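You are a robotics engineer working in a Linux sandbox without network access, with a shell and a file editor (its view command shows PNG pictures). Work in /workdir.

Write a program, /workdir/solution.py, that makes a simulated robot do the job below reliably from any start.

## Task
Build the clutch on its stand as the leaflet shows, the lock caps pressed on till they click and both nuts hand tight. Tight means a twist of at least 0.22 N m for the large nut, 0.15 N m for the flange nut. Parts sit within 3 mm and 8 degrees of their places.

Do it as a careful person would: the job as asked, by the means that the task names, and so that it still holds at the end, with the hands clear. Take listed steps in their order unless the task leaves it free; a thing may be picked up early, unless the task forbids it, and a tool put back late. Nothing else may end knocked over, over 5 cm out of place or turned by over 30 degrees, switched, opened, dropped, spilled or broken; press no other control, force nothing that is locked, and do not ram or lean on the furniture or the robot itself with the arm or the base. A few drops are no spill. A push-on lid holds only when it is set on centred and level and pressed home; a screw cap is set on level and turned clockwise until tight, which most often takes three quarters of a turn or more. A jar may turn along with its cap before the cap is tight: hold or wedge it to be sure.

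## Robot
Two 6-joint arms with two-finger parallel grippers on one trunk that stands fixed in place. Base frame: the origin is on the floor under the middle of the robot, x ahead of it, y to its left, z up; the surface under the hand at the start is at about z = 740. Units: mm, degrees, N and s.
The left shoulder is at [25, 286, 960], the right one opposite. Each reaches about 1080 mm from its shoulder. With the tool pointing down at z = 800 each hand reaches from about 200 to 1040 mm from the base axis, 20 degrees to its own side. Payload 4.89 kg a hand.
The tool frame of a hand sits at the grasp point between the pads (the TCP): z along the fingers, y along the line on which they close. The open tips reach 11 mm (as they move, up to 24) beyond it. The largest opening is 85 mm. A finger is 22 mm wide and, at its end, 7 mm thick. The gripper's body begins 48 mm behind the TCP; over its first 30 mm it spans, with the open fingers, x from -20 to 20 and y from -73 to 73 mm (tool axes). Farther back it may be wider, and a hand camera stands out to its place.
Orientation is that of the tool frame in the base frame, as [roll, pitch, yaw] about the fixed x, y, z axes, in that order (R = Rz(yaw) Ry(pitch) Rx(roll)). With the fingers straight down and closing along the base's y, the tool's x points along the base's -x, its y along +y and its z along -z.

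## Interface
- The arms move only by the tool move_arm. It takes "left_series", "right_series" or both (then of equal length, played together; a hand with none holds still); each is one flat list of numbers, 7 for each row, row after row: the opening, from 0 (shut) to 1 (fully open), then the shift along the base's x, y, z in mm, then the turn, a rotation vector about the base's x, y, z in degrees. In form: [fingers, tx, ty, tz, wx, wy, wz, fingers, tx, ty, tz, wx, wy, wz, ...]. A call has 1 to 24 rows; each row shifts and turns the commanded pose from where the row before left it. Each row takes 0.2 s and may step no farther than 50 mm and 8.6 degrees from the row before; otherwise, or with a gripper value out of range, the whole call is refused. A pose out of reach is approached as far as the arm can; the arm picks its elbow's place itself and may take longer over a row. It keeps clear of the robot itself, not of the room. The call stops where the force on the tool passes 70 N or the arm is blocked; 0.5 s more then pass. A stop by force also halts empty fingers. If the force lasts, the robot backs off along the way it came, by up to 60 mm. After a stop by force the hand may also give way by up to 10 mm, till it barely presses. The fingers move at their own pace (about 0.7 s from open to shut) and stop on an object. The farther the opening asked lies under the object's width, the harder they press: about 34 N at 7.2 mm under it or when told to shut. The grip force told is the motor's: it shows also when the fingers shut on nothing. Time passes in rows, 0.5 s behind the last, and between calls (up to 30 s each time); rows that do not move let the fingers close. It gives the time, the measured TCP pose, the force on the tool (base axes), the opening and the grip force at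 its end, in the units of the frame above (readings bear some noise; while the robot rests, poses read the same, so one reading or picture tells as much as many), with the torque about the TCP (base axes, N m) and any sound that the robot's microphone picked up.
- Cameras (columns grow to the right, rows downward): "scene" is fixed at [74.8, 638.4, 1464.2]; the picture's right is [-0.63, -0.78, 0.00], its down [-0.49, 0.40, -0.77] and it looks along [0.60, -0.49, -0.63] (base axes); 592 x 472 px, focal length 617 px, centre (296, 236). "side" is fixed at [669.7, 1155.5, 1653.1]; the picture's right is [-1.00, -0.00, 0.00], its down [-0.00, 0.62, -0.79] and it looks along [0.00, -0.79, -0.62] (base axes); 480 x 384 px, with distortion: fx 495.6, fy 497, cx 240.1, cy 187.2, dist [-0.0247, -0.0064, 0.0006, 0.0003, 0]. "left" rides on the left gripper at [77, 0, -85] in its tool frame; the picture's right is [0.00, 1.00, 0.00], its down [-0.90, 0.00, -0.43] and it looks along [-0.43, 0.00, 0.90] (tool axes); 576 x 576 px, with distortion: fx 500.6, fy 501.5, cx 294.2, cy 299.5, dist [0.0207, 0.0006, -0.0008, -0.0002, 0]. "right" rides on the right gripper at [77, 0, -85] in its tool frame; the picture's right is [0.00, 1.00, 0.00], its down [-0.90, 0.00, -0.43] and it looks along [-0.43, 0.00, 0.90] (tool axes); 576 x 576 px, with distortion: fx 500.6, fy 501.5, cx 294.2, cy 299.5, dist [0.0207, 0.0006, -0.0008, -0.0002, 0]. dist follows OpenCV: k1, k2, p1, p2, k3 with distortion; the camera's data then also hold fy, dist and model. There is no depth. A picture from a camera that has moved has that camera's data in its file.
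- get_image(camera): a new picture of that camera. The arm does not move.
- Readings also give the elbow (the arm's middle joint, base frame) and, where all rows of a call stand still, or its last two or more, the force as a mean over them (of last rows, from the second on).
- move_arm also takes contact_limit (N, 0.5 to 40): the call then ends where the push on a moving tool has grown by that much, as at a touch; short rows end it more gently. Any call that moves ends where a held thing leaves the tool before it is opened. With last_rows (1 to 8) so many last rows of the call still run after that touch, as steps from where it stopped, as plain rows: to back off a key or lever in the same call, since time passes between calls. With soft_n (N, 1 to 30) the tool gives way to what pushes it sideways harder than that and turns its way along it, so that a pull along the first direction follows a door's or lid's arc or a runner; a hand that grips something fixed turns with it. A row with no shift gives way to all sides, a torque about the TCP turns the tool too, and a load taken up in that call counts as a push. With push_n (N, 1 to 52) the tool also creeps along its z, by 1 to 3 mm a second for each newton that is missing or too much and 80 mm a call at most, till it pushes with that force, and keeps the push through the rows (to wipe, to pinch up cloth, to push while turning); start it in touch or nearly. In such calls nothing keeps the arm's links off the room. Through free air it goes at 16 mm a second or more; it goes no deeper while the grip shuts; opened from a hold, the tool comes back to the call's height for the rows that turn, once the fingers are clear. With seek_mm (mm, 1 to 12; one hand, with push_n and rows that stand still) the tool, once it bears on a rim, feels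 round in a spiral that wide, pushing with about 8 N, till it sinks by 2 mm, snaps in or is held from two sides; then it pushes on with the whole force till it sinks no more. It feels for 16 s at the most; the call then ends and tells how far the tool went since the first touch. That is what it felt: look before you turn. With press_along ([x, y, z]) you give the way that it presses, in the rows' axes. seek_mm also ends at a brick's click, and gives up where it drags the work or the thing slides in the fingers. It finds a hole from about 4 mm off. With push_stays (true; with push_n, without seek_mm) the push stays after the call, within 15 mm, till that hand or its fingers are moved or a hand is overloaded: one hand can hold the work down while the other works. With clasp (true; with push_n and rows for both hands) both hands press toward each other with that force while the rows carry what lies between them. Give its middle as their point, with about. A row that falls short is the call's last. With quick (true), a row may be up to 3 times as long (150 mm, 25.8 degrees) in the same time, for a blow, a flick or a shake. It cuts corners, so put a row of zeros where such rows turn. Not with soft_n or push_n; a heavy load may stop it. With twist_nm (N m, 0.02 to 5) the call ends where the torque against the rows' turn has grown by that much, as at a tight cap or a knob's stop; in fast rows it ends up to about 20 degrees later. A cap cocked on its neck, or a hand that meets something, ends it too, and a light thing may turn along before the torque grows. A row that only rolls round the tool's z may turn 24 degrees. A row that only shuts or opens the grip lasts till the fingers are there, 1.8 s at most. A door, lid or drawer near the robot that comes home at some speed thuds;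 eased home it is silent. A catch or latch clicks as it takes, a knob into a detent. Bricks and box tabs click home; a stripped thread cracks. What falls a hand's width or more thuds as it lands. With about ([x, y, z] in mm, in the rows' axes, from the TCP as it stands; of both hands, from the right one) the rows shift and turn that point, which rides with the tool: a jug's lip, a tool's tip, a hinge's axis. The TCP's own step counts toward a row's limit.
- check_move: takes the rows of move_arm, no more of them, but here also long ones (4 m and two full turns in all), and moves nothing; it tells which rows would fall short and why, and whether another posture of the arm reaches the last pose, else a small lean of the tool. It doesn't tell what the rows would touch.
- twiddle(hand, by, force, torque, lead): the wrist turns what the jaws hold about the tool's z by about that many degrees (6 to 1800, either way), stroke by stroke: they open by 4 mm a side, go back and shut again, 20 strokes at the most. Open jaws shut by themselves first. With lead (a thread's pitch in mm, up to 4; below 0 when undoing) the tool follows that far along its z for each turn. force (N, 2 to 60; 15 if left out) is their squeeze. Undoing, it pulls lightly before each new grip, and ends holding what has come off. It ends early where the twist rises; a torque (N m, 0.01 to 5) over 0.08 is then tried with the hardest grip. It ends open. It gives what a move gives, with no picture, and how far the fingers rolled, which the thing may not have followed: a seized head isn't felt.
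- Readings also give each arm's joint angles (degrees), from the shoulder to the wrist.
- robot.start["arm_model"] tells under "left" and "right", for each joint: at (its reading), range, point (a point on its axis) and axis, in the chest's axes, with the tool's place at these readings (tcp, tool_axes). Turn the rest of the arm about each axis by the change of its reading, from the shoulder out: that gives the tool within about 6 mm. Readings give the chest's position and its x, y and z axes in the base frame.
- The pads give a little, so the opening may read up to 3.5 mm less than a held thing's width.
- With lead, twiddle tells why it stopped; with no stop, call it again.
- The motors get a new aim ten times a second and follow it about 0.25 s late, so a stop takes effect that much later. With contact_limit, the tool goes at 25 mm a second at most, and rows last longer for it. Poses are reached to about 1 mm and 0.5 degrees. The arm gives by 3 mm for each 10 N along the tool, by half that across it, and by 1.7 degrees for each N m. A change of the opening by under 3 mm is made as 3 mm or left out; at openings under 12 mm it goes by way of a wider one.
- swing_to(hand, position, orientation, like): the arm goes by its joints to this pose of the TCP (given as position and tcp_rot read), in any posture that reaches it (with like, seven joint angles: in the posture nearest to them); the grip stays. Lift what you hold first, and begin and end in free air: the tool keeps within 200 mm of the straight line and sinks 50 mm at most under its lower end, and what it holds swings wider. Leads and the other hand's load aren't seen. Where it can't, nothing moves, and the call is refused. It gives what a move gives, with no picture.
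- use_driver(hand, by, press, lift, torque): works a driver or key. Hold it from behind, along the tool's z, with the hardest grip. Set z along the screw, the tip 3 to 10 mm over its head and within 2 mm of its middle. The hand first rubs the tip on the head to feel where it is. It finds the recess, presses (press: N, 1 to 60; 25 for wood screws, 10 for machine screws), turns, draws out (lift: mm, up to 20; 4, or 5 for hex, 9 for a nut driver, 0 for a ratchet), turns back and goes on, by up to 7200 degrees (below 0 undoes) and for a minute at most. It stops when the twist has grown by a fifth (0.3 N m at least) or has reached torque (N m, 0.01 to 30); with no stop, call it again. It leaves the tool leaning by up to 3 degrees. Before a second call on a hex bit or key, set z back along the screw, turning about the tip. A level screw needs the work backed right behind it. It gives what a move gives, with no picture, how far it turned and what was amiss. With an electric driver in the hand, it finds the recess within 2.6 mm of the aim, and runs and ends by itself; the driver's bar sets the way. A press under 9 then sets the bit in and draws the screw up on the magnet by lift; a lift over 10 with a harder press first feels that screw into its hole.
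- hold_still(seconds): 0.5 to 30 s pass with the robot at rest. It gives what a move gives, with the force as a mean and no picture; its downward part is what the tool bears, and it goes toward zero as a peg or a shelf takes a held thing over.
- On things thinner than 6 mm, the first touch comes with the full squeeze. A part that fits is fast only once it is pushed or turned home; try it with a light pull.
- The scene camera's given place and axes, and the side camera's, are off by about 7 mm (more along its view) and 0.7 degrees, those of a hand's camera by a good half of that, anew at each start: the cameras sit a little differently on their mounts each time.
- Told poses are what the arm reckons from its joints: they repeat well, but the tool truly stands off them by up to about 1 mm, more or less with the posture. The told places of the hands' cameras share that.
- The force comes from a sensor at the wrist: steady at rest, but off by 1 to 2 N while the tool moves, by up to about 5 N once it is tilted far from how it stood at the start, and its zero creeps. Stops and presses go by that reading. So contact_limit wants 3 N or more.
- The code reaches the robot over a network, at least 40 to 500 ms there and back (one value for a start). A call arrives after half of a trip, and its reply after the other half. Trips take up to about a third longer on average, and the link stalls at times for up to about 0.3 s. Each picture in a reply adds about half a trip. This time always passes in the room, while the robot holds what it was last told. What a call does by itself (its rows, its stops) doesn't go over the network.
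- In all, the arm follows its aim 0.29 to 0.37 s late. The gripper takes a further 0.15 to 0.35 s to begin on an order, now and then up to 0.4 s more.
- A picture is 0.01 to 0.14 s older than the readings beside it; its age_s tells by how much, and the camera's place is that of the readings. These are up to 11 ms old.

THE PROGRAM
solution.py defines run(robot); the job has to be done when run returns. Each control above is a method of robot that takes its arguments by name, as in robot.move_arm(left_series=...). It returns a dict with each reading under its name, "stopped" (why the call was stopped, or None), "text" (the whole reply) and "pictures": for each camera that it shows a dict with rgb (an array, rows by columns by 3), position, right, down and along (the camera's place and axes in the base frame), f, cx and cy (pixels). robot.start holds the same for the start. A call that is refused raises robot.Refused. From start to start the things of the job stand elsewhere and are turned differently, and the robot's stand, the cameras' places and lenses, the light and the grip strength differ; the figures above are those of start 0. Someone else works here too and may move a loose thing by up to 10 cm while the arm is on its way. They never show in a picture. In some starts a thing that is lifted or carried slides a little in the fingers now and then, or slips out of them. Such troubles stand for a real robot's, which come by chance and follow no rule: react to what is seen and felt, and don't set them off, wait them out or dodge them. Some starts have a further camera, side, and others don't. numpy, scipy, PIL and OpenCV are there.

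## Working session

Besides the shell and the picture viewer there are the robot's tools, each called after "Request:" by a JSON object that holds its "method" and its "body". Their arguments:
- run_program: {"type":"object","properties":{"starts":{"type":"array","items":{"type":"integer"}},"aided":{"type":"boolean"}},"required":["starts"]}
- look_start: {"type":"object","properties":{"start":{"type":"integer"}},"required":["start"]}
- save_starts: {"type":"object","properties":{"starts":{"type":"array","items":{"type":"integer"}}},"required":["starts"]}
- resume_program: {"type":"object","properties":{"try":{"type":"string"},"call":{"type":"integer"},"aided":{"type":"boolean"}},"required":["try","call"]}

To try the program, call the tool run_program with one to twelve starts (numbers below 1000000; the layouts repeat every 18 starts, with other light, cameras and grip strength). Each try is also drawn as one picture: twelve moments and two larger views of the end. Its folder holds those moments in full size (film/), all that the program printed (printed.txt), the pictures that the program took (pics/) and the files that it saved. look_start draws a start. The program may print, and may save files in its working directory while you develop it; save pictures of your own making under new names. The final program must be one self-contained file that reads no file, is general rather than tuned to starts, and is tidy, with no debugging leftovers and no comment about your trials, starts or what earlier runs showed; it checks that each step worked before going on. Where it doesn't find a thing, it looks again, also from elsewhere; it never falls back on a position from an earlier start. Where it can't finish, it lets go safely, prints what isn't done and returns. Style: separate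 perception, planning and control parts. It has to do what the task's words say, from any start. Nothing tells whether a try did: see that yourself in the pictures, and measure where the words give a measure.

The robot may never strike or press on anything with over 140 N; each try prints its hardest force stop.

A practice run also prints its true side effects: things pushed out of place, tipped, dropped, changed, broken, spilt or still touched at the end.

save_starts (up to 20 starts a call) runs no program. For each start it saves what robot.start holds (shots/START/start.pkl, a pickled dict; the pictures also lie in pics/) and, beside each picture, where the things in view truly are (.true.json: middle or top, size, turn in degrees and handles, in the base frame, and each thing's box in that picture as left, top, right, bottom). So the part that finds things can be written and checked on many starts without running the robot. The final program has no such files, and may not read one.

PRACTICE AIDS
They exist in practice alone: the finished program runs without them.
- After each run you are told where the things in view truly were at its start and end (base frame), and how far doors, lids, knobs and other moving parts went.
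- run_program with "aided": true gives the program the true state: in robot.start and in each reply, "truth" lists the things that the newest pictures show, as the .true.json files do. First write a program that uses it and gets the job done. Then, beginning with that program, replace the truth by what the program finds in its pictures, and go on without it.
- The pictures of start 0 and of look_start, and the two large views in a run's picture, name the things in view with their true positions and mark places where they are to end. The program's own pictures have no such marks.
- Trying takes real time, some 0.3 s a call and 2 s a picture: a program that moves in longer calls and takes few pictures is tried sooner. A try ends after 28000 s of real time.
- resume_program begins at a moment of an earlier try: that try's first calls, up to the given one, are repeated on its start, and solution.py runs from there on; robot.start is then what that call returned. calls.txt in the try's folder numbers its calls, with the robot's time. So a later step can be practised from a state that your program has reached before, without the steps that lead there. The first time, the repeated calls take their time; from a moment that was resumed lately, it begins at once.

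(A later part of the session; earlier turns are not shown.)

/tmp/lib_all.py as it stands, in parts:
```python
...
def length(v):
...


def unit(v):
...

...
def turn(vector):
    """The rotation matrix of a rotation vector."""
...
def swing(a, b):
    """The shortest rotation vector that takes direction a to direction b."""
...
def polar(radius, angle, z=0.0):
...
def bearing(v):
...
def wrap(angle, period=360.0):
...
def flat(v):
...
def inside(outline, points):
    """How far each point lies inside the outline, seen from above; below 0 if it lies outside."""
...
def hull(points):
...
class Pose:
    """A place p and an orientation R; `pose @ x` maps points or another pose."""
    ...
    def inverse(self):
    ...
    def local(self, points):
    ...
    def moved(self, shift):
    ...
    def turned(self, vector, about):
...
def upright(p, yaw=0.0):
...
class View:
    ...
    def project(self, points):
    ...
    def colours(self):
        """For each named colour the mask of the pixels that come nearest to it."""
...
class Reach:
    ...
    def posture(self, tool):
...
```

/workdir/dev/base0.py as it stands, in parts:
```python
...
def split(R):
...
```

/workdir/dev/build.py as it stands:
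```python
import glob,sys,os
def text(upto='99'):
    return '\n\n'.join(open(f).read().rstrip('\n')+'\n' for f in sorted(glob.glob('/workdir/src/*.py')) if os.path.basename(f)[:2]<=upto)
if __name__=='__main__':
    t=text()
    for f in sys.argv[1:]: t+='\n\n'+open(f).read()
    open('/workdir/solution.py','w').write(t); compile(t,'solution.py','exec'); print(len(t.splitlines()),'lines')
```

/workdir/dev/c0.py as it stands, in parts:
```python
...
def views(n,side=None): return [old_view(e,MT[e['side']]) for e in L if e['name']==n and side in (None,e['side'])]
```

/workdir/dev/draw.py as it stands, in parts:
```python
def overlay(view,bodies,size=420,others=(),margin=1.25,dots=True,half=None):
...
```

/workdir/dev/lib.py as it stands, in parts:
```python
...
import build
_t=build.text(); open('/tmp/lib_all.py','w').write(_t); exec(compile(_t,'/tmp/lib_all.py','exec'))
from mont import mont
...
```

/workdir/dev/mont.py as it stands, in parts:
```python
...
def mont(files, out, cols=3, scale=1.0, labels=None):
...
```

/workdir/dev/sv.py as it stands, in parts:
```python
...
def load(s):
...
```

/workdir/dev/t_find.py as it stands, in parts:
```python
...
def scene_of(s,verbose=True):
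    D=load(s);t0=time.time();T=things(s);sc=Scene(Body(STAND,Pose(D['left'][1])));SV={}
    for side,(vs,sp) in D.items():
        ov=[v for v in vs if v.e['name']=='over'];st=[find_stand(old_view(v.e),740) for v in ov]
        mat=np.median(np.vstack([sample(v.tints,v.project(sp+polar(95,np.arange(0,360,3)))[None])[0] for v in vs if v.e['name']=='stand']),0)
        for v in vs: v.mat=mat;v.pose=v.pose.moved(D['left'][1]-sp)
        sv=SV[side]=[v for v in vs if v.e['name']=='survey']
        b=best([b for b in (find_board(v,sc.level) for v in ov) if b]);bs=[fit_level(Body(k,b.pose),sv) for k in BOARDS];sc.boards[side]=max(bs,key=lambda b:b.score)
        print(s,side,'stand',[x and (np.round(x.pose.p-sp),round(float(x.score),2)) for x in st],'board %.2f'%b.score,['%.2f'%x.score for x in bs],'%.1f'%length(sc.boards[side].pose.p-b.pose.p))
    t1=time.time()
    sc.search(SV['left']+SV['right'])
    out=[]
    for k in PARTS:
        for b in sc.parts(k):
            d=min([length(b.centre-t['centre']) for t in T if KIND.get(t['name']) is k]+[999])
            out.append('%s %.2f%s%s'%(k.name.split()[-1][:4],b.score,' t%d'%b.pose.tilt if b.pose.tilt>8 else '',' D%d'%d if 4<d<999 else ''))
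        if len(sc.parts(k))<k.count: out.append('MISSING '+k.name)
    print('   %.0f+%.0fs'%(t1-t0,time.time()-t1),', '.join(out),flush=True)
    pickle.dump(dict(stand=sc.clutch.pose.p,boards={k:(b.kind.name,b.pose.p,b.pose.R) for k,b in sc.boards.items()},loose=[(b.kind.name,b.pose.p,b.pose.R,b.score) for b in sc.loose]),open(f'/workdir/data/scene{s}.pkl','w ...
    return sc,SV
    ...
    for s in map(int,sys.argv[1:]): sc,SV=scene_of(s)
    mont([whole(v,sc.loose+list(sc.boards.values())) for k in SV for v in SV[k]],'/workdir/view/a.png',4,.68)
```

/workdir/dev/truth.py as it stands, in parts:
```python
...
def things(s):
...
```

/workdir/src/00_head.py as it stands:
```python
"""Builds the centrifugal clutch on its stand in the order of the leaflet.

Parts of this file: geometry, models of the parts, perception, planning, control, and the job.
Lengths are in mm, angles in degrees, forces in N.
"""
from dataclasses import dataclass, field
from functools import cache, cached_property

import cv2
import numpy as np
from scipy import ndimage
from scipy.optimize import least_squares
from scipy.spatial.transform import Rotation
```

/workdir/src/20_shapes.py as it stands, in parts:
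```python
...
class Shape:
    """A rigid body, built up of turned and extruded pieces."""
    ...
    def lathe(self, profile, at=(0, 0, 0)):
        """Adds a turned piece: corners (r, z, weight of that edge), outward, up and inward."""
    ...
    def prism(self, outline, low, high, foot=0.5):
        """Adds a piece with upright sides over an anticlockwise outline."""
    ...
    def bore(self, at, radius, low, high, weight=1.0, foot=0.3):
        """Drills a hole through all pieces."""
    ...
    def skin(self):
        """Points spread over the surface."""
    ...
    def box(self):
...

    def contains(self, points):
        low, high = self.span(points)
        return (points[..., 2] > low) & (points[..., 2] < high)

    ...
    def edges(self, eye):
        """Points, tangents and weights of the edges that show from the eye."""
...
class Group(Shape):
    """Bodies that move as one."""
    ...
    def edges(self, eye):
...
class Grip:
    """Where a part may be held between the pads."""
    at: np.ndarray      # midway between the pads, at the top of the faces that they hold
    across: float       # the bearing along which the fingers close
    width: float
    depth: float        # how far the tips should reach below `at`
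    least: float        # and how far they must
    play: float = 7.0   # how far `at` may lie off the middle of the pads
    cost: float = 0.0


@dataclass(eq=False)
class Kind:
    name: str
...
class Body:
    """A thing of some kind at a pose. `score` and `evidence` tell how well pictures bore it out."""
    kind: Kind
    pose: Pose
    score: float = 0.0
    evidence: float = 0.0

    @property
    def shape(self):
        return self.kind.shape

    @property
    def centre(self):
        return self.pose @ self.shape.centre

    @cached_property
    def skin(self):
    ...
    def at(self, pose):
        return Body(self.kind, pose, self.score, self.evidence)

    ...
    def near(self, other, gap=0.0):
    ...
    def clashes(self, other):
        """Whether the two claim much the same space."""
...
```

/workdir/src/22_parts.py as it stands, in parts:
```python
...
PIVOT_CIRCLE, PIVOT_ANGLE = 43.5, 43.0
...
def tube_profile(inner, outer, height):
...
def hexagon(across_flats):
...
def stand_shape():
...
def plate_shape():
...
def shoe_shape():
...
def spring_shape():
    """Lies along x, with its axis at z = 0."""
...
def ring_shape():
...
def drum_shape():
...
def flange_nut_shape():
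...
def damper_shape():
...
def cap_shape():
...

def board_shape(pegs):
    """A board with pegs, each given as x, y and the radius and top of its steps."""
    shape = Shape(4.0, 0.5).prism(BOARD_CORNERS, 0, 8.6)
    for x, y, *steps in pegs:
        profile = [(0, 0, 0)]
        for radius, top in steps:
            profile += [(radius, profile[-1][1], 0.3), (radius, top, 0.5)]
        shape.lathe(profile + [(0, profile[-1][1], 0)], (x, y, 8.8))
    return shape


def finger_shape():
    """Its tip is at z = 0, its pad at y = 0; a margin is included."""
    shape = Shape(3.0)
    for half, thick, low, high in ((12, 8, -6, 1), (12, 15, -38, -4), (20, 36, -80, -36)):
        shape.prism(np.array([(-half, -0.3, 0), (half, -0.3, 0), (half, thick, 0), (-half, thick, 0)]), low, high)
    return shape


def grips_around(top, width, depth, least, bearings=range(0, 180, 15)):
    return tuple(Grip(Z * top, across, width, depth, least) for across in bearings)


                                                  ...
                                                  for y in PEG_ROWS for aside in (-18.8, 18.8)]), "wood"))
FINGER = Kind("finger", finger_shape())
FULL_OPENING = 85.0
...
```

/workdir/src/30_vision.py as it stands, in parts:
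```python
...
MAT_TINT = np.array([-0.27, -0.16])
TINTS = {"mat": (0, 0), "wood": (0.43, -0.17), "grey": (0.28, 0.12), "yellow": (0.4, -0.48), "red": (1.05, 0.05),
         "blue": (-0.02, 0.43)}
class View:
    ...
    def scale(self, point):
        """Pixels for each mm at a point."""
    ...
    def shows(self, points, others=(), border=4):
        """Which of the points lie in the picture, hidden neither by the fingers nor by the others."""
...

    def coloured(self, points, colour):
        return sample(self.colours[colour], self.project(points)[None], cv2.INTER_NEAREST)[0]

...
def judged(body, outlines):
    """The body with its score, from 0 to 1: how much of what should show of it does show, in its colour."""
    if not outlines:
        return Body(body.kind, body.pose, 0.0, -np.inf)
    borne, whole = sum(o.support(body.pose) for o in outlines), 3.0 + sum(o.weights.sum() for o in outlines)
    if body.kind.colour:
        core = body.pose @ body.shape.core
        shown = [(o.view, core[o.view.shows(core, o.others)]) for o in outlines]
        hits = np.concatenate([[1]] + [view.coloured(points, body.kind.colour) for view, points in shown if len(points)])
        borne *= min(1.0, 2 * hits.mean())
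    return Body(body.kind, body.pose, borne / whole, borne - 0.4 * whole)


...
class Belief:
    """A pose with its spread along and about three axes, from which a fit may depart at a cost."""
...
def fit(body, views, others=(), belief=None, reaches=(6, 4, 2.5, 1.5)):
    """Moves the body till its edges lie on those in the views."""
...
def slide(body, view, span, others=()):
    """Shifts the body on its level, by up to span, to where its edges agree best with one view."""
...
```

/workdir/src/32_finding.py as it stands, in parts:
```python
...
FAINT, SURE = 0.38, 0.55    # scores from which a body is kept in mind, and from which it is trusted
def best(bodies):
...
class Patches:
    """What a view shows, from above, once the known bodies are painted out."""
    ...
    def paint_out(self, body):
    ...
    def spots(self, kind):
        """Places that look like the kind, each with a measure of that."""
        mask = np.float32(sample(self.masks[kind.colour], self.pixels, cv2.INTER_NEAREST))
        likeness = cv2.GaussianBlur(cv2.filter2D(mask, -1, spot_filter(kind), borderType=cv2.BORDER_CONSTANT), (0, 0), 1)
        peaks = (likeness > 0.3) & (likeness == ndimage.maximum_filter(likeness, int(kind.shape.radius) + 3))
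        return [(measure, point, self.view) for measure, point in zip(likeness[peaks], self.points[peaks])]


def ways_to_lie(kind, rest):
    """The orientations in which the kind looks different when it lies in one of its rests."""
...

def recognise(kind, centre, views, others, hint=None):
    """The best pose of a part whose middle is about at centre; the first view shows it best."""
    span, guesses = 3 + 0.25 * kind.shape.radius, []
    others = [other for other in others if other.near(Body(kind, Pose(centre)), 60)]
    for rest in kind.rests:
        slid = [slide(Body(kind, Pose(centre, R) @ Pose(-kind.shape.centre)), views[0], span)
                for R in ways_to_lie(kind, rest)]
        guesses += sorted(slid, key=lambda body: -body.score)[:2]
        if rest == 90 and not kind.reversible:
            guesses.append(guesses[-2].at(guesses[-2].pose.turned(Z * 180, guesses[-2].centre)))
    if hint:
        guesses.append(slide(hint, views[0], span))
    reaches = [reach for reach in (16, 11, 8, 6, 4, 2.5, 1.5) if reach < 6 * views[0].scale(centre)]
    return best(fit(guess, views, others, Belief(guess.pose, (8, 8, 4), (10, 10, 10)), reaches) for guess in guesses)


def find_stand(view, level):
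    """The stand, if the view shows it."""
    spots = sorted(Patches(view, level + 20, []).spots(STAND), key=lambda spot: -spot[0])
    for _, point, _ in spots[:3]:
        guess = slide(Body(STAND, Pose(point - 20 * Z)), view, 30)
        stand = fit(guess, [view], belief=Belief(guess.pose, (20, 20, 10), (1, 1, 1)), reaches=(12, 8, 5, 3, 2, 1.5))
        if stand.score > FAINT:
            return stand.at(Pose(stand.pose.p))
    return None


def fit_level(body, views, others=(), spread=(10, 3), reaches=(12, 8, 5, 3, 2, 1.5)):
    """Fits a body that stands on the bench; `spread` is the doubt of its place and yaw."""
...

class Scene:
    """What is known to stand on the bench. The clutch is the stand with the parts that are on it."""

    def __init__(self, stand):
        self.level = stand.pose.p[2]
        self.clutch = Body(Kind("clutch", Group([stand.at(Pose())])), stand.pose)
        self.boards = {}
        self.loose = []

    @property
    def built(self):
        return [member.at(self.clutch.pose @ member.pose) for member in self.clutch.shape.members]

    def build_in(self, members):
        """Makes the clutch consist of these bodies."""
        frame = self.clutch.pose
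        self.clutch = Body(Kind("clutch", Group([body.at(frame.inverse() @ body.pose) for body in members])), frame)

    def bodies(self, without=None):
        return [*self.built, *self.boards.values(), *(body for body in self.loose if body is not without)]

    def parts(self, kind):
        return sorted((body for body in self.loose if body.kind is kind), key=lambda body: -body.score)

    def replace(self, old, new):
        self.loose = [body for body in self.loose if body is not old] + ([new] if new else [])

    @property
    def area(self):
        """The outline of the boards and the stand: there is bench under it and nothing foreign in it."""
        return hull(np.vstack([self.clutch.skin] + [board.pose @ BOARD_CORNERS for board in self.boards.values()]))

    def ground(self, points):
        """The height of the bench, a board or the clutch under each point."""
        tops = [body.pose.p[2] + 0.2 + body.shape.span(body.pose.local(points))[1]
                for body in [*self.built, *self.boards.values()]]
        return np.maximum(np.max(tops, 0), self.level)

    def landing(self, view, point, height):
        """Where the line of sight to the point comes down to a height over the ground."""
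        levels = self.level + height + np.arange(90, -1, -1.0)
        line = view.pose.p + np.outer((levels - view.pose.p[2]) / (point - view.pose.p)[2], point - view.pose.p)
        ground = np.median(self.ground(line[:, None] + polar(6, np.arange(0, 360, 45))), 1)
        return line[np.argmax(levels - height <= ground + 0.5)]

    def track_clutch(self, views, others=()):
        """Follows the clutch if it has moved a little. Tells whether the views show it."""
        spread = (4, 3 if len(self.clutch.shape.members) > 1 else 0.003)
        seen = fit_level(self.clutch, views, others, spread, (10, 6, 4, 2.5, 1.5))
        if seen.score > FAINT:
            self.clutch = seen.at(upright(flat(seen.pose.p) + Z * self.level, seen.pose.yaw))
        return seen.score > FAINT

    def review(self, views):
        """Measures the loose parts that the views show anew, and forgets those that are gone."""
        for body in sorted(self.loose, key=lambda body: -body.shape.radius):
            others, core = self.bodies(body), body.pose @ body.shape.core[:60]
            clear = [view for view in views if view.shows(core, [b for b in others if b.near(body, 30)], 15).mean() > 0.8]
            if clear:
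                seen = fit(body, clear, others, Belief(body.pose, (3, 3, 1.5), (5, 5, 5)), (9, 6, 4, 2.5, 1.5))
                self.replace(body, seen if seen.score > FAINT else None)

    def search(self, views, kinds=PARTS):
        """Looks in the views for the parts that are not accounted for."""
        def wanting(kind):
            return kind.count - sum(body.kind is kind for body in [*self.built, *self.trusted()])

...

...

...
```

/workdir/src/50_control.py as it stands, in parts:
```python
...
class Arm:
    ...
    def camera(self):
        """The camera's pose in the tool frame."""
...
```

```bash
cd /workdir
python3 - <<'E'
import re
def sub(f,a,b):
    t=open(f).read();assert a in t,(f,a);open(f,'w').write(t.replace(a,b))
def cut(f,a,b,new):
    t=open(f).read();i=t.index(a);j=t.index(b,i) if b else len(t);open(f,'w').write(t[:i]+new+t[j:])
open('/workdir/dev/ed.py','w').write('''def sub(f,a,b):
    f='/workdir/src/'+f if '/' not in f else f
    t=open(f).read();assert t.count(a)==1,(f,t.count(a),a);open(f,'w').write(t.replace(a,b))
def cut(f,a,b,new):
    f='/workdir/src/'+f if '/' not in f else f
    t=open(f).read();i=t.index(a);j=t.index(b,i) if b else len(t);open(f,'w').write(t[:i]+new+t[j:])
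''')
f='/workdir/src/20_shapes.py'
cut(f,'    at: np.ndarray      # midway','@dataclass(eq=False)\nclass Kind','''    at: np.ndarray      # midway between the faces that the pads hold
    across: np.ndarray  # the direction in which the fingers close
    width: float
    depth: float = 4.5  # how far the tips should reach beyond `at`
    least: float = 2.0  # and how far they must
    play: float = 7.0   # how far `at` may lie off the middle of the pads
    cost: float = 0.0


''')
sub(f,'''    def contains(self, points):
        return self.shape.contains(self.pose.local(points))
''','''    def tidied(self):
        """The same body, described the right way up and, if it is round, with its y level."""
        R = self.pose.R @ turn(X * 180) if self.kind.reversible and self.pose.tilt > 90 else self.pose.R
        if self.kind.period == 0:
            R = turn(Z * bearing(R[:, 2])) @ turn(Y * Pose(R=R).tilt)
        return self.at(centred(self.kind, self.centre, R).pose)

    def contains(self, points):
        return self.shape.contains(self.pose.local(points))
''')
open(f,'a').write('''
    def covers(self, other):
        """Whether the other would catch on this body if it were lifted."""
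        aside = polar(1.2, np.arange(0, 360, 90))[:, None]
        return self.near(other) and self.centre[2] > other.centre[2] + 1 and any(
            other.contains(self.skin[self.skin[:, 2] > other.centre[2]] + aside - Z * lift).any()
            and not other.contains(self.skin + aside).sum() > other.contains(self.skin + aside - Z * lift).sum() - 5
            for lift in range(3, 22, 3))


def centred(kind, centre, R):
    return Body(kind, Pose(centre, R) @ Pose(-kind.shape.centre))
''')
cut(f,'    def covers(self, other):','def centred','''    def covers(self, other):
        """Whether the other would catch on this body if it were lifted."""
        points = self.skin + polar(1.2, np.arange(0, 360, 90))[:, None]
        overlaps = [other.contains(points - Z * lift).sum() for lift in range(0, 22, 3) if self.near(other)]
        return bool(overlaps) and max(overlaps) > 2 * overlaps[0] + 5


''')
f='/workdir/src/22_parts.py'
cut(f,'def board_shape','def finger_shape','''def board_shape(pegs):
    shape = Shape(4.0, 0.5).prism(BOARD_CORNERS, 0, 8.6)
    for _, x, y, *steps in pegs:
        profile = [(0, 0, 0)]
        for radius, top in steps:
            profile += [(radius, profile[-1][1], 0.3), (radius, top, 0.5)]
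        shape.lathe(profile + [(0, profile[-1][1], 0)], (x, y, 8.8))
    return shape


''')
cut(f,'def grips_around','FINGER = Kind','''def grips_around(z, width, depth, least, bearings=range(0, 180, 15)):
    return [Grip(Z * z, polar(1, across), width, depth, least) for across in bearings]


def grip_by_ends(height):
    return [Grip(Z * height / 2, Z, height, cost=2)]


FLATS = (30, 90, 150)
BOARD_HALF = np.array([155.0, 139.5, 0])
BOARD_CORNERS = np.array([(-1, -1, 0), (1, -1, 0), (1, 1, 0), (-1, 1, 0)]) * BOARD_HALF

STAND = Kind("stand", stand_shape(), "blue", period=0)
PLATE = Kind("drive plate", plate_shape(), "yellow", period=120,
             grips=[Grip(polar(PIVOT_CIRCLE, PIVOT_ANGLE + third, 11), polar(1, PIVOT_ANGLE + third), 9, 6, 3, 0)
                    for third in THIRDS])
LARGE_NUT = Kind("large nut", Shape(1.5).prism(hexagon(38.8), 0, 10).bore((0, 0, 0), 14.4, 0, 10), "grey",
                 period=60, reversible=True, grips=grips_around(5, 38.8, 2.5, -1, FLATS))
DAMPER = Kind("damper", damper_shape(), "red", 3, period=0, reversible=True, rests=(0, 90),
              grips=grips_around(6, 12, 3, -1) + grip_by_ends(12), squeeze=5)
SHOE = Kind("shoe", shoe_shape(), "grey", 3, grips=[Grip(polar(39.3, 0, 8), X, 31.4, 0, -3, 0)])
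SPRING = Kind("spring", spring_shape(), "yellow", 3, period=180, reversible=True, rests=(0, 60), squeeze=5,
              grips=[Grip(Z * 0, X, 46, 3.5, 2)]
              + [Grip(Z * 0, turn(X * roll) @ Y, 9, 3.5, 2, cost=1) for roll in range(0, 180, 10)])
RING = Kind("retaining ring", ring_shape(), "grey", period=120,
            grips=[Grip(polar(51, angle, 5), polar(1, angle), 2.5, 1.5, -1, 0, abs(wrap(angle - 60, 120)) / 20)
                   for third in THIRDS for angle in (third + 35, third + 60, third + 85)])
CAP = Kind("lock cap", cap_shape(), "grey", 3, period=0, rests=(0, 90, 180),
           grips=grips_around(4, 12, 0.3, -0.5) + grip_by_ends(8))
SPACER = Kind("spacer", Shape().lathe(tube_profile(6.3, 10, 14)), "yellow", period=0, reversible=True,
              rests=(0, 90), grips=grips_around(7, 20, 2, -3) + grip_by_ends(14))
DRUM = Kind("drum", drum_shape(), "grey", period=60, grips=grips_around(39, 26, 3.5, 1.5))
WASHER = Kind("washer", Shape().lathe(tube_profile(6.3, 13, 3)), "grey", period=0, reversible=True,
              grips=grips_around(1.5, 26, 3, 0.2))
FLANGE_NUT = Kind("flange nut", flange_nut_shape(), "yellow", period=60, rests=(0, 100, 180),
                  grips=grips_around(7.5, 18.8, 3.5, -1.5, FLATS) + grip_by_ends(13))
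PARTS = (DRUM, PLATE, RING, SHOE, LARGE_NUT, SPRING, FLANGE_NUT, WASHER, SPACER, DAMPER, CAP)

# The pegs of each board: the part that belongs there, x, y, and the radius and top of each step.
PEGS = {"drum parts board": [(PLATE, 82, -72, (20, 14), (13, 17.5)), (LARGE_NUT, -25, -40, (13, 4)),
                             (SPACER, -25, -105, (5, 4)), (FLANGE_NUT, -100, -105, (5, 4)),
                             (WASHER, -100, -40, (8, 11), (5, 13.5))],
        "shoe parts board": [peg for y in (-80, 5, 90) for peg in (
            (DAMPER, -5.5, y, (2.2, 3)), (CAP, -112.5, y, (2.8, 2)),
            (SPRING, -60, y - 18.8, (3.6, 9), (1.8, 13)), (SPRING, -60, y + 18.8, (3.6, 9), (1.8, 13)))]}
BOARDS = [Kind(name, board_shape(pegs), "wood") for name, pegs in PEGS.items()]
''')
f='/workdir/src/30_vision.py'
sub(f,'"wood": (0.43, -0.17), "grey": (0.28, 0.12), "yellow": (0.4, -0.48)','"wood": (0.43, -0.16), "grey": (0.28, 0.12), "yellow": (0.39, -0.39)')
sub(f,'''    def coloured(self, points, colour):''','''    def mat_tint(self):
        """The tint that the mat has in this camera."""
        tints, mat = self.tints[::4, ::4].reshape(-1, 2), self.mat
        for spread in (0.25, 0.15, 0.1):
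            mat = np.median(np.vstack([mat, tints[length(tints - mat) < spread]]), 0)
        return mat

    def coloured(self, points, colour):''')
sub('/workdir/src/00_head.py','import least_squares','import least_squares, linprog')

f='/workdir/src/32_finding.py'
cut(f,'def recognise','def find_stand','')
cut(f,'class Scene:',None,'''class Scene:
    """What is known to stand on the bench: the stand with what is built on it, the boards, and loose parts."""

    def __init__(self, stand):
        self.level = stand.pose.p[2]
        self.built, self.boards, self.loose = [stand], [], []
        self.refuted = []

    @property
    def stand(self):
        return self.built[0]

    def frame(self, kind=STAND):
        """The foot of the stand's or the plate's axis, turned as the plate is."""
        plate = self.built[:2][-1]
        return upright(flat((plate if kind is PLATE else self.stand).pose.p) + Z * self.level, plate.pose.yaw)

    def bodies(self, without=None):
        return [body for body in self.built + self.boards + self.loose if body is not without]

    def parts(self, kind):
        return sorted((body for body in self.loose if body.kind is kind), key=lambda body: -body.score)

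    def trusted(self):
        return [body for body in self.loose if body.score > SURE]

    def wanting(self, kind):
        return sum(body.kind is kind for body in self.built + self.trusted()) < kind.count

    def forget(self, *bodies):
        self.loose = [body for body in self.loose if body not in bodies]

    @property
    def area(self):
        """The outline of the boards and the stand: there is bench under it and nothing foreign in it."""
        return hull(np.vstack([self.stand.skin] + [board.pose @ BOARD_CORNERS for board in self.boards]))

    def ground(self, points, loose=()):
        """The height of the bench, a board, the clutch or one of the loose parts under each point."""
        tops = [body.pose.p[2] + 0.2 + body.shape.span(body.pose.local(points))[1]
                for body in [*self.built, *self.boards, *loose]]
        return np.maximum(np.max(tops, 0), self.level)

    def landing(self, view, point, height):
        """Where the line of sight to the point comes down to a height over the ground."""
        levels = self.level + height + np.arange(90, -1, -1.0)
        line = view.pose.p + np.outer((levels - view.pose.p[2]) / (point - view.pose.p)[2], point - view.pose.p)
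        ground = np.median(self.ground(line[:, None] + polar(6, np.arange(0, 360, 45))), 1)
        return line[np.argmax(levels - height <= ground + 0.5)]

    def settled(self, body):
        """The body as it would come to rest if it were lowered on to the ground."""
        arms, gaps = body.skin - body.centre, body.skin[:, 2] - self.ground(body.skin)
        rest = linprog([0, 0, 1], -np.c_[arms[:, :2], np.ones(len(arms))], gaps, bounds=[(-0.4, 0.4)] * 2 + [(None, None)])
        return body.at(body.pose.turned(swing(Z, Z - flat(rest.x)), body.centre).moved(Z * rest.x[2]))

    def recognise(self, kind, centre, views, hints=()):
        """The best pose of a part whose middle is about at centre; the first view shows it best."""
        span, guesses = 3 + 0.25 * kind.shape.radius, []
        for rest in kind.rests:
            slid = [slide(centred(kind, centre, R), views[0], span) for R in ways_to_lie(kind, rest)]
            first, *second = sorted(slid, key=lambda body: -body.score)[:2]
            guesses += [first, *second]
            if rest % 180:
                guesses.append(first.at(first.pose.turned(Z * 180, first.centre)))
            elif kind.shape.radius > 20:
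                guesses.append(slide(self.settled(first), views[0], span))
        others = [other for other in self.built + self.boards + self.trusted()
                  if other.near(guesses[0], 60) and not (other in self.loose and other.clashes(guesses[0]))]
        reaches = [reach for reach in (11, 8, 6, 4, 2.5, 1.5) if reach < 5 * views[0].scale(centre)]
        found = best([fit(guess, views, others, Belief(guess.pose, (8, 8, 4), (10, 10, 10)), reaches) for guess in guesses]
                     + [fit(hint, views, others, Belief(hint.pose, (2, 2, 2), (5, 5, 5))) for hint in hints]).tidied()
        level = min((centred(kind, found.centre, turn(swing(found.pose.axis, axis)) @ found.pose.R)
                     for axis in (Z, -Z, unit(flat(found.pose.axis)))), key=lambda body: -body.pose.axis @ found.pose.axis)
        level = fit(level, views, others, Belief(level.pose, (2, 2, 2), (0.003, 0.003, 5)))
        return (level if level.score > found.score - 0.02 else found).tidied()

    def track_clutch(self, views, others=()):
        """Follows the clutch if it has moved a little."""
        frame = self.frame()
        group = Group([body.at(frame.inverse() @ body.pose) for body in self.built])
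        spread = (4, 3 if len(self.built) > 1 else 0.003)
        seen = fit_level(Body(Kind("clutch", group), frame), views, others, spread, (10, 6, 4, 2.5, 1.5))
        if seen.score > FAINT:
            change = upright(flat(seen.pose.p) + Z * self.level, seen.pose.yaw) @ frame.inverse()
            self.built = [body.at(change @ body.pose) for body in self.built]

    def review(self, views):
        """Measures the loose parts that the views show anew, and forgets those that are gone."""
        for body in sorted(self.loose, key=lambda body: -body.shape.radius):
            others, core = self.bodies(body), body.pose @ body.shape.core[:60]
            clear = [view for view in views if view.shows(core, [b for b in others if b.near(body, 30)], 15).mean() > 0.8]
            if clear:
                belief = Belief(body.pose, (3, 3, 1.5), (5, 5, 5)) if clear[1:] else Belief(body.pose, (3, 3, 0.01), (0.01, 0.01, 5))
                seen = fit(body, clear, others, belief, (9, 6, 4, 2.5, 1.5))
                self.forget(body)
                self.loose += [seen] if seen.score > FAINT else []

    def search(self, views, kinds=PARTS):
        """Looks in the views for the parts that are not accounted for."""
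        kinds = [kind for kind in kinds if self.wanting(kind)]
        maps = [Patches(view, self.level + 15, self.built + self.trusted()) for view in views if kinds]
        area = self.area
        for kind in kinds:
            height = np.ptp(kind.shape.box[:, 2]) / 2
            spots = [(likeness + min(0, inside(area, [point])[0] + 40) / 150, point, patches.view)
                     for patches in maps for likeness, point in patches.spots(kind)]
            spots += [(0.5, board.pose @ (x, y, 9 + top + height), view) for board in self.boards for view in views
                      for owner, x, y, (_, top), *_ in PEGS[board.kind.name] if owner is kind and kind.count == 1]
            tried = []
            for likeness, point, view in sorted(spots, key=lambda spot: -spot[0]):
                if likeness < 0.1 or len(tried) >= (4 * kind.count + 2 if self.wanting(kind) else kind.count + 2):
                    break
                centre = self.landing(view, point, height)
                if view.shows(centre[None])[0] and all(length(centre - p) > 0.6 * kind.shape.radius for p in tried):
                    tried.append(centre)
                    seeing = [view] + [v for v in views if v is not view and v.shows(centre[None])[0]]
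                    body = self.recognise(kind, centre, seeing)
                    body.score *= min(1.0, 0.75 + 0.5 * likeness)
                    self.admit(body)
            for body in self.trusted():
                if body.kind is kind and kind.shape.radius > 20:
                    for patches in maps:
                        patches.paint_out(body)

    def admit(self, body):
        """Takes a body in, unless a close look has refuted it, or better ones claim its place or make up its count."""
        rivals = [other for other in self.loose if other.clashes(body)]
        room = body.kind.count - 1 - sum(member.kind is body.kind for member in self.built)
        rivals += [other for other in self.parts(body.kind) if other not in rivals][room:]
        refuted = any(other.kind is body.kind and length(other.centre - body.centre) < 5 for other in self.refuted)
        if body.score > max([FAINT] + [other.score for other in rivals]) and not refuted \\
                and not any(member.clashes(body) for member in self.built):
            self.forget(*rivals)
            self.loose.append(body)
''')
sub(f,'return [(measure, point, self.view) for measure, point in zip(likeness[peaks], self.points[peaks])]','return zip(likeness[peaks], self.points[peaks])')
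f='/workdir/dev/t_find.py'
sub(f,"        for v in vs: v.mat=mat;","        m2=ov[0].mat_tint();dm=m2-mat;mat=m2\n        for v in vs: v.mat=mat;")
sub(f,"sc.boards[side]=max(bs,key=lambda b:b.score)","sc.boards.append(max(bs,key=lambda b:b.score))")
cut(f,"        print(s,side,'stand'","    t1=time","        print(s,side,mat,dm,end=' ')\n")
sub(f,"stand=sc.clutch.pose.p,boards={k:(b.kind.name,b.pose.p,b.pose.R) for k,b in sc.boards.items()}","stand=sc.stand.pose.p,boards={k:(b.kind.name,b.pose.p,b.pose.R) for k,b in zip(D,sc.boards)}")
sub(f,"list(sc.boards.values())","sc.boards")
sub(f,"""out.append('%s %.2f%s%s'%(k.name.split()[-1][:4],b.score,' t%d'%b.pose.tilt if b.pose.tilt>8 else '',' D%d'%d if 4<d<999 else ''))""","""
            if b.score<.6 or b.pose.tilt>20 or 4<d<999: out.append('%s %.2f%s%s'%(k.name.split()[-1][:4],b.score,' t%d'%b.pose.tilt if b.pose.tilt>8 else '',' D%d'%d if 4<d<999 else ''))""".lstrip())
E
cd dev; export OMP_NUM_THREADS=1 OPENBLAS_NUM_THREADS=1; (python3 t_find.py 0 1 2 3 4 5 6 7 8 > /tmp/a.txt 2>&1 & python3 t_find.py 9 10 11 12 13 14 15 16 17 > /tmp/b.txt 2>&1; wait); cat /tmp/a.txt /tmp/b.txt
```

```text
Traceback (most recent call last):
  File "/workdir/dev/t_find.py", line 24, in <module>
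    for s in map(int,sys.argv[1:]): sc,SV=scene_of(s)
                                          ~~~~~~~~^^^
  File "/workdir/dev/t_find.py", line 5, in scene_of
    ov=[v for v in vs if v.e['name']=='over'];st=[find_stand(old_view(v.e),740) for v in ov]
                                                  ~~~~~~~~~~^^^^^^^^^^^^^^^^^^^
  File "/tmp/lib_all.py", line 911, in find_stand
    for _, point, _ in spots[:3]:
        ^^^^^^^^^^^
ValueError: not enough values to unpack (expected 3, got 2)
Traceback (most recent call last):
  File "/workdir/dev/t_find.py", line 24, in <module>
    for s in map(int,sys.argv[1:]): sc,SV=scene_of(s)
                                          ~~~~~~~~^^^
  File "/workdir/dev/t_find.py", line 5, in scene_of
    ov=[v for v in vs if v.e['name']=='over'];st=[find_stand(old_view(v.e),740) for v in ov]
                                                  ~~~~~~~~~~^^^^^^^^^^^^^^^^^^^
  File "/tmp/lib_all.py", line 911, in find_stand
    for _, point, _ in spots[:3]:
        ^^^^^^^^^^^
ValueError: not enough values to unpack (expected 3, got 2)
```

```bash
cd /workdir/dev; python3 - <<'E'
from ed import *
sub('32_finding.py','for _, point, _ in spots[:3]','for _, point in spots[:3]')
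sub('/workdir/dev/lib.py',"open('/tmp/lib_all.py','w').write(_t); ","open('/tmp/lib_all.py','w').write(_t); ")
E
export OMP_NUM_THREADS=1 OPENBLAS_NUM_THREADS=1; (python3 t_find.py 0 1 2 3 4 5 6 7 8 > /tmp/a.txt 2>&1 & python3 t_find.py 9 10 11 12 13 14 15 16 17 > /tmp/b.txt 2>&1; wait); cat /tmp/a.txt /tmp/b.txt | sed 's/  */ /g'
```

```text
0 left [-0.24 -0.19] [ 0. -0.] 0 right [-0.21 -0.2 ] [ 0.01 -0.01] 5+12s ring 0.55, spri 0.77 t56
1 left [-0.26 -0.19] [ 0. -0.] 1 right [-0.19 -0.23] [ 0.01 -0.02] 4+18s shoe 0.56, shoe 0.56, shoe 0.55, spri 0.58 t15, damp 0.57, damp 0.56, damp 0.48, cap 0.61 t89, cap 0.51 t89
2 left [-0.22 -0.21] [ 0. -0.01] 2 right [-0.26 -0.19] [ 0.01 -0.01] 4+13s plat 0.59, ring 0.73 t10 D4, spri 0.79 D8, spri 0.63 t49, spri 0.59 t18
3 left [-0.27 -0.13] [ 0.01 -0.01] 3 right [-0.27 -0.13] [ 0. -0.01] 3+15s spri 0.56, spri 0.56, spri 0.50, cap 0.65 t89
4 left [-0.25 -0.21] [ 0. -0.01] 4 right [-0.2 -0.23] [ 0.01 -0.02] 4+10s ring 0.53
5 left [-0.26 -0.14] [ 0. -0.01] 5 right [-0.29 -0.16] [-0. -0.01] 5+16s ring 0.56 D6, spri 0.51, spri 0.51, cap 0.75 t179
6 left [-0.23 -0.21] [-0. -0.01] 6 right [-0.25 -0.21] [ 0. -0.01] 4+16s plat 0.57, spri 0.49, damp 0.67 D219, cap 0.57
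7 left [-0.25 -0.16] [ 0.01 -0. ] 7 right [-0.16 -0.2 ] [ 0.02 -0.01] 4+17s spri 0.68 D5
8 left [-0.28 -0.12] [ 0.01 -0.01] 8 right [-0.29 -0.11] [ 0.01 -0. ] 4+14s ring 0.82 t16 D6, spri 0.60, spri 0.56, cap 0.60 t82
9 left [-0.31 -0.19] [-0. -0.01] 9 right [-0.28 -0.19] [ 0.01 -0.01] 5+22s plat 0.54, ring 0.58, shoe 0.52, spri 0.54 t44, spri 0.53, MISSING flange nut, damp 0.57, damp 0.54, damp 0.51, cap 0.59 t85, cap 0.57, cap 0.48 t91
10 left [-0.21 -0.24] [ 0. -0.] 10 right [-0.26 -0.22] [ 0. -0.02] 4+13s ring 0.75 t15 D6, spri 0.74 t57, cap 0.59 t89
11 left [-0.27 -0.15] [ 0. -0.01] 11 right [-0.29 -0.12] [ 0. -0.01] 5+10s plat 0.56, ring 0.71 t16 D6, damp 0.57 t89
12 left [-0.32 -0.14] [ 0.01 -0.02] 12 right [-0.24 -0.17] [ 0. -0.01] 4+11s ring 0.69 t21 D6, shoe 0.59 t8, spri 0.52, spri 0.48, damp 0.56, damp 0.46, cap 0.62 t89
13 left [-0.37 -0.11] [ 0.01 -0.01] 13 right [-0.29 -0.14] [ 0.01 -0.01] 4+11s spri 0.76 t22, spri 0.56, cap 0.71 t180
14 left [-0.31 -0.13] [ 0. -0.01] 14 right [-0.25 -0.12] [ 0. -0.01] 4+13s ring 0.55 t14 D5, spri 0.58
15 left [-0.23 -0.2 ] [ 0.01 -0.02] 15 right [-0.29 -0.17] [ 0. -0.01] 4+21s ring 0.58 t9 D5, shoe 0.55 D4, shoe 0.52, shoe 0.51, spri 0.44 t89 D12, damp 0.43, MISSING damper, cap 0.58 t89, cap 0.57, cap 0.51 t84
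16 left [-0.22 -0.24] [ 0. -0.] 16 right [-0.22 -0.24] [-0. -0.02] 4+15s ring 0.51, shoe 0.58, spri 0.60, spri 0.59, spri 0.45, damp 0.60, damp 0.55, cap 0.57 t88
17 left [-0.29 -0.16] [ 0. -0.01] 17 right [-0.29 -0.15] [ 0. -0.01] 4+22s drum 0.60, plat 0.56, shoe 0.45 t11, spri 0.54, MISSING flange nut, cap 0.58 t94
```

```bash
cd /workdir/dev; export OMP_NUM_THREADS=1 OPENBLAS_NUM_THREADS=1; python3 - <<'E'
from t_find import *
ims=[]
for s in (8,12,9,17):
    sc,SV=scene_of(s)
    b=sc.parts(RING)[0]
    if s in(8,12):
        vs=[v for v in SV['left'] if v.shows(b.centre[None])[0]];print(len(vs),[t for t in things(s) if t['name']=='retaining ring'][0],say(b))
        ims+=[overlay(v,[b],400) for v in vs[:2]]
    else:
        p=sc.boards[0].pose@(-100,-105,15);v=min(SV['left'],key=lambda v:length(v.project(p)-(290,250)))
        im=v.rgb[:,:,::-1].copy();ims.append(cv2.resize(im,(400,400)));im[v.colours['yellow']>0]=(255,0,255);im[v.colours['grey']>0]=(255,255,0);ims.append(cv2.resize(im,(400,400)))
        print([(round(float(l),2),np.round(q-p)) for l,q in Patches(v,755,sc.built+sc.trusted()).spots(FLANGE_NUT)])
mont(ims,'/workdir/view/a.png',4,1)
for s in range(18):
    M=pickle.load(open(f'/workdir/data/mount{s}.pkl','rb'));print(s,M['right'][0],M['right'][2]-M['left'][2],end=';')
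E
```

```text
8 left [-0.28 -0.12] [ 0.01 -0.01] 8 right [-0.29 -0.11] [ 0.01 -0.  ]    5+12s ring 0.82 t16 D6, spri 0.60, spri 0.56, cap 0.60 t82
1 {'name': 'retaining ring', 'centre': [448.0, 329.0, 754.0], 'size': [105.0, 105.0, 10.0], 'yaw': 160.0, 'tilt': 0, 'foot_top_z': [749.0, 759.0], 'box': [525, -3, 596, 117]} retaining ring c(448.07 328.38 747.44) yaw 53.7 tilt 16.3 s 0.82
12 left [-0.32 -0.14] [ 0.01 -0.02] 12 right [-0.24 -0.17] [ 0.   -0.01]    5+14s ring 0.69 t21 D6, shoe 0.59 t8, spri 0.52, spri 0.48, damp 0.56, damp 0.46, cap 0.62 t89
1 {'name': 'retaining ring', 'centre': [457.0, 350.0, 754.0], 'size': [105.0, 105.0, 10.0], 'yaw': 71.0, 'tilt': 0, 'foot_top_z': [749.0, 759.0], 'box': [578, -3, 596, 86]} retaining ring c(456.46 349.59 747.24) yaw 84.3 tilt 21.5 s 0.69
9 left [-0.31 -0.19] [-0.   -0.01] 9 right [-0.28 -0.19] [ 0.01 -0.01]    4+25s plat 0.54, ring 0.58, shoe 0.52, spri 0.54 t44, spri 0.53, MISSING flange nut, damp 0.57, damp 0.54, damp 0.51, cap 0.59 t85, cap 0.57, cap 0.48 t91
[(0.93, array([-25., 133.,   0.])), (0.35, array([146.,  15.,   0.])), (0.32, array([157., -23.,   0.])), (0.45, array([163.,  43.,   0.])), (0.37, array([189., -39.,   0.])), (0.31, array([198.,  52.,   0.])), (0.44, array([222., -28.,   0.])), (0.35, array([225.,  37.,   0.]))]
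17 left [-0.29 -0.16] [ 0.   -0.01] 17 right [-0.29 -0.15] [ 0.   -0.01]    4+20s drum 0.60, plat 0.56, shoe 0.45 t11, spri 0.54, MISSING flange nut, cap 0.58 t94
[(0.89, array([-60.,  51.,  -0.])), (0.43, array([174., 153.,  -0.]))]
0 [-1.78 -0.19 -6.74] [-0.81 -0.55 -0.07];1 [-1.97 -2.48  5.4 ] [1.3  0.04 0.63];2 [ 0.71 -2.7  -5.9 ] [-0.07  0.49  0.3 ];3 [ 4.46 -2.48 -4.1 ] [ 0.13 -0.7  -1.29];4 [-0.83 -5.4   4.25] [0.71 0.43 0.81];5 [-1.41 -2.07 -5.48] [ 1.08 -1.63  1.12];6 [2.01 1.75 3.24] [-0.08 -0.37 -1.08];7 [-3.12  0.7  -0.67] [ 1.43 -1.65  1.08];8 [-4.07  1.6   5.39] [-0.37 -1.66  0.2 ];9 [1.92 3.75 0.09] [-0.58  1.02  0.22];10 [-2.3  -4.19 -3.05] [-0.03  1.13  0.22];11 [-3.83 -2.72 -2.81] [ 0.23  1.05 -0.25];12 [0.06 3.16 0.92] [-0.22 -0.33 -0.79];13 [-1.57 -1.95  3.17] [-0.6   0.11 -0.51];14 [ 1.98 -2.12 -2.05] [-0.5  -0.25  0.88];15 [ 2.43 -0.61  8.19] [-0.05  0.93  0.38];16 [ 1.96 -3.01 -1.7 ] [ 0.51 -0.68 -0.16];17 [ 0.15 -3.08  0.93] [-0.59  0.51 -0.65];
```

View /workdir/view/a.png

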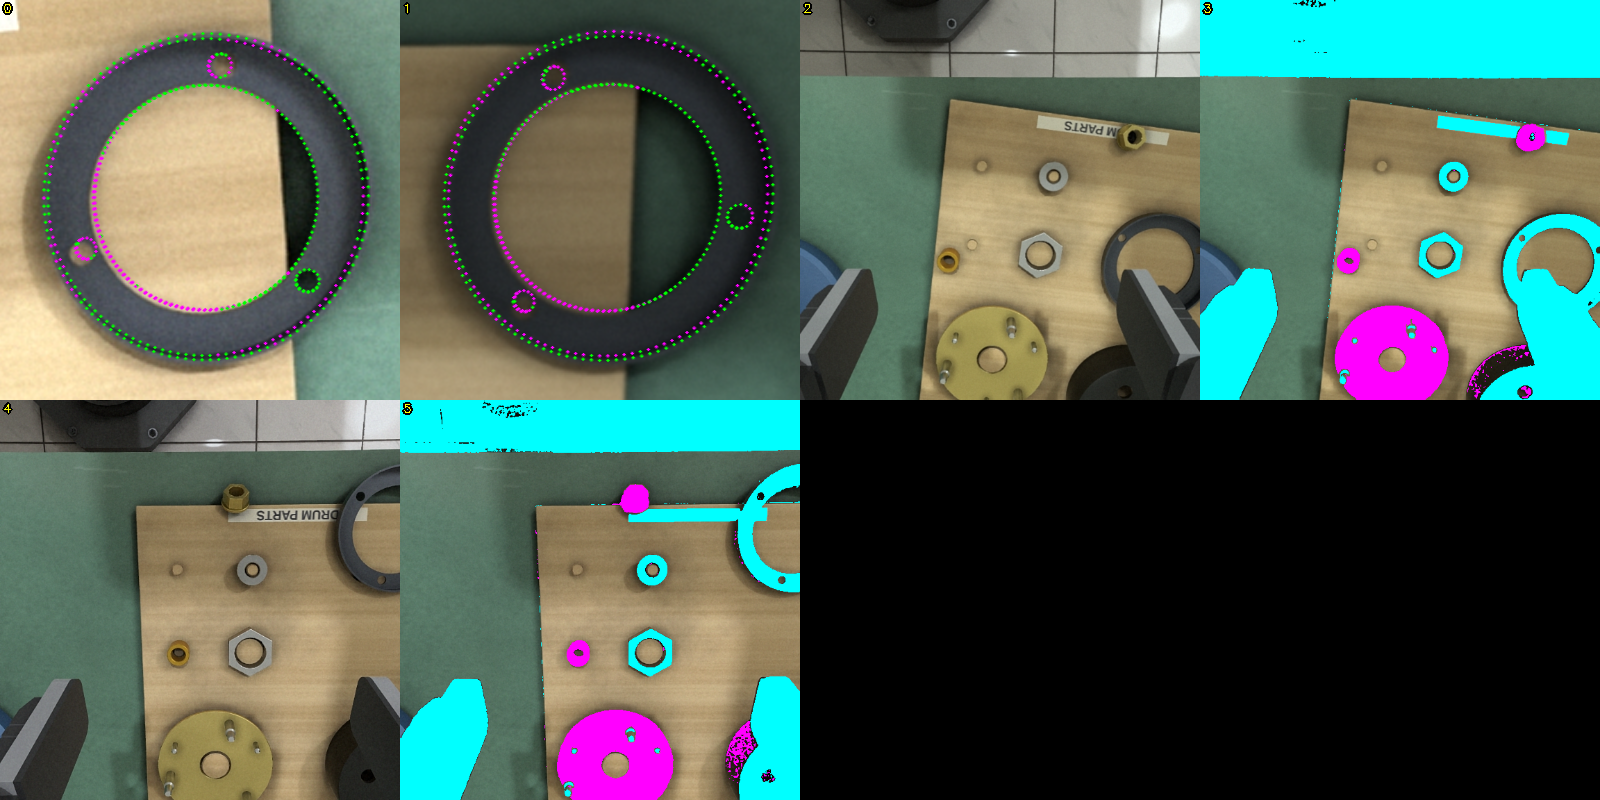

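```bash
cd /workdir/dev; python3 - <<'E'
from ed import *
f='20_shapes.py'
sub(f,'''    """A thing of some kind at a pose. `score` and `evidence` tell how well pictures bore it out."""''','''    """A thing of some kind at a pose. `score` tells how well pictures bore it out, `weight` on how many edges."""''')
sub(f,'''    evidence: float = 0.0

''','''    weight: float = np.inf

    @property
    def evidence(self):
        return (self.score - 0.4) * self.weight

''')
sub(f,'self.score, self.evidence)','self.score, self.weight)')
f='30_vision.py'
sub(f,'Body(body.kind, body.pose, 0.0, -np.inf)','Body(body.kind, body.pose)')
sub(f,'borne / whole, borne - 0.4 * whole)','borne / whole, whole)')
f='32_finding.py'
cut(f,"        found = best([fit(guess","    def track_clutch",'''
        def fitted(guess, shift, twist, reaches=reaches[-4:]):
            body = fit(guess, views, others, Belief(guess.pose, shift, twist), reaches).tidied()
            core = body.pose @ body.shape.core + 1.5 * Z
            body.score *= 1 - np.any([core[:, 2] < self.level] + [other.contains(core) for other in others], 0).mean()
            return body

        found = best([fitted(guess, (8, 8, 4), (10, 10, 10), reaches) for guess in guesses]
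                     + [fitted(guess, (8, 8, 0.1), (0.05, 0.05, 10), reaches) for guess in guesses[::2]]
                     + [fitted(hint, (2, 2, 2), (5, 5, 5)) for hint in hints])
        axis = max((Z, -Z, unit(flat(found.pose.axis))), key=lambda axis: axis @ found.pose.axis)
        level = fitted(found.at(found.pose.turned(swing(found.pose.axis, axis), found.centre)), (2, 2, 2), (0.003, 0.003, 5))
        return level if level.score > found.score - 0.02 else found

''')
cut(f,"            tried = []\n","    def admit",'''            tried, found = [], []
            for likeness, point, view in sorted(spots, key=lambda spot: -spot[0]):
                enough = sum(body.score > SURE for body in found + self.parts(kind)) >= kind.count
                if likeness < 0.1 or len(tried) >= (kind.count if enough else 4 * kind.count) + 2:
                    break
                centre = self.landing(view, point, height)
                if view.shows(centre[None])[0] and all(length(centre - p) > 0.6 * kind.shape.radius for p in tried):
                    tried.append(centre)
                    seeing = [view] + [v for v in views if v is not view and v.shows(centre[None])[0]]
                    found.append(self.recognise(kind, centre, seeing))
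                    found[-1].score *= min(1.0, 0.8 + 0.5 * likeness)
            for body in sorted(found, key=lambda body: -body.score):
                if self.admit(body) and body.score > SURE and kind.shape.radius > 20:
                    for patches in maps:
                        patches.paint_out(body)

''')
sub(f,'''            self.loose.append(body)
''','''            self.loose.append(body)
        return body in self.loose
''')
sub('/workdir/dev/t_find.py',"print(s,side,mat,dm,end=' ')","print(s,end=' ')")
E
export OMP_NUM_THREADS=1 OPENBLAS_NUM_THREADS=1; (python3 t_find.py 0 1 2 3 4 5 6 7 8 > /tmp/a.txt 2>&1 & python3 t_find.py 9 10 11 12 13 14 15 16 17 > /tmp/b.txt 2>&1; wait); cat /tmp/a.txt /tmp/b.txt | sed 's/  */ /g'
```

```text
0 0 5+16s spri 0.77 t56
1 1 4+25s shoe 0.56, shoe 0.56, shoe 0.55, spri 0.58 t14, damp 0.57, damp 0.56, damp 0.48, cap 0.61 t89, cap 0.49
2 2 4+17s plat 0.59, spri 0.63 t49, spri 0.59 t18, spri 0.59 D8
3 3 4+23s spri 0.56, spri 0.55, spri 0.50
4 4 4+14s ring 0.54
5 5 4+19s spri 0.51, spri 0.51, cap 0.75 t179
6 6 4+20s plat 0.57, spri 0.49, damp 0.67 D219, cap 0.57
7 7 4+20s 
8 8 4+17s spri 0.60, spri 0.56, cap 0.59 t82
9 9 5+33s plat 0.54, ring 0.58, shoe 0.52, spri 0.54 t44, spri 0.52, damp 0.57, damp 0.54, damp 0.51, cap 0.57, cap 0.56 t85, cap 0.48 t91
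10 10 5+20s spri 0.74 t57, damp 0.60, cap 0.68 t89
11 11 4+14s plat 0.56, damp 0.57 t89
12 12 4+17s shoe 0.59 t8, spri 0.52, spri 0.48, damp 0.56, damp 0.46, cap 0.62 t89
13 13 4+15s spri 0.76 t22, spri 0.56, cap 0.71 t180
14 14 4+16s ring 0.49, spri 0.58
15 15 4+26s shoe 0.55 D4, shoe 0.53, shoe 0.51, spri 0.44 t89 D12, damp 0.53, MISSING damper, cap 0.57, cap 0.49, cap 0.44 t22
16 16 4+20s ring 0.54, shoe 0.58, spri 0.60, spri 0.56, spri 0.45, damp 0.60, damp 0.55, cap 0.65 t89
17 17 4+28s drum 0.60, plat 0.56, shoe 0.45 t11, spri 0.54, MISSING flange nut, cap 0.55 t90
```

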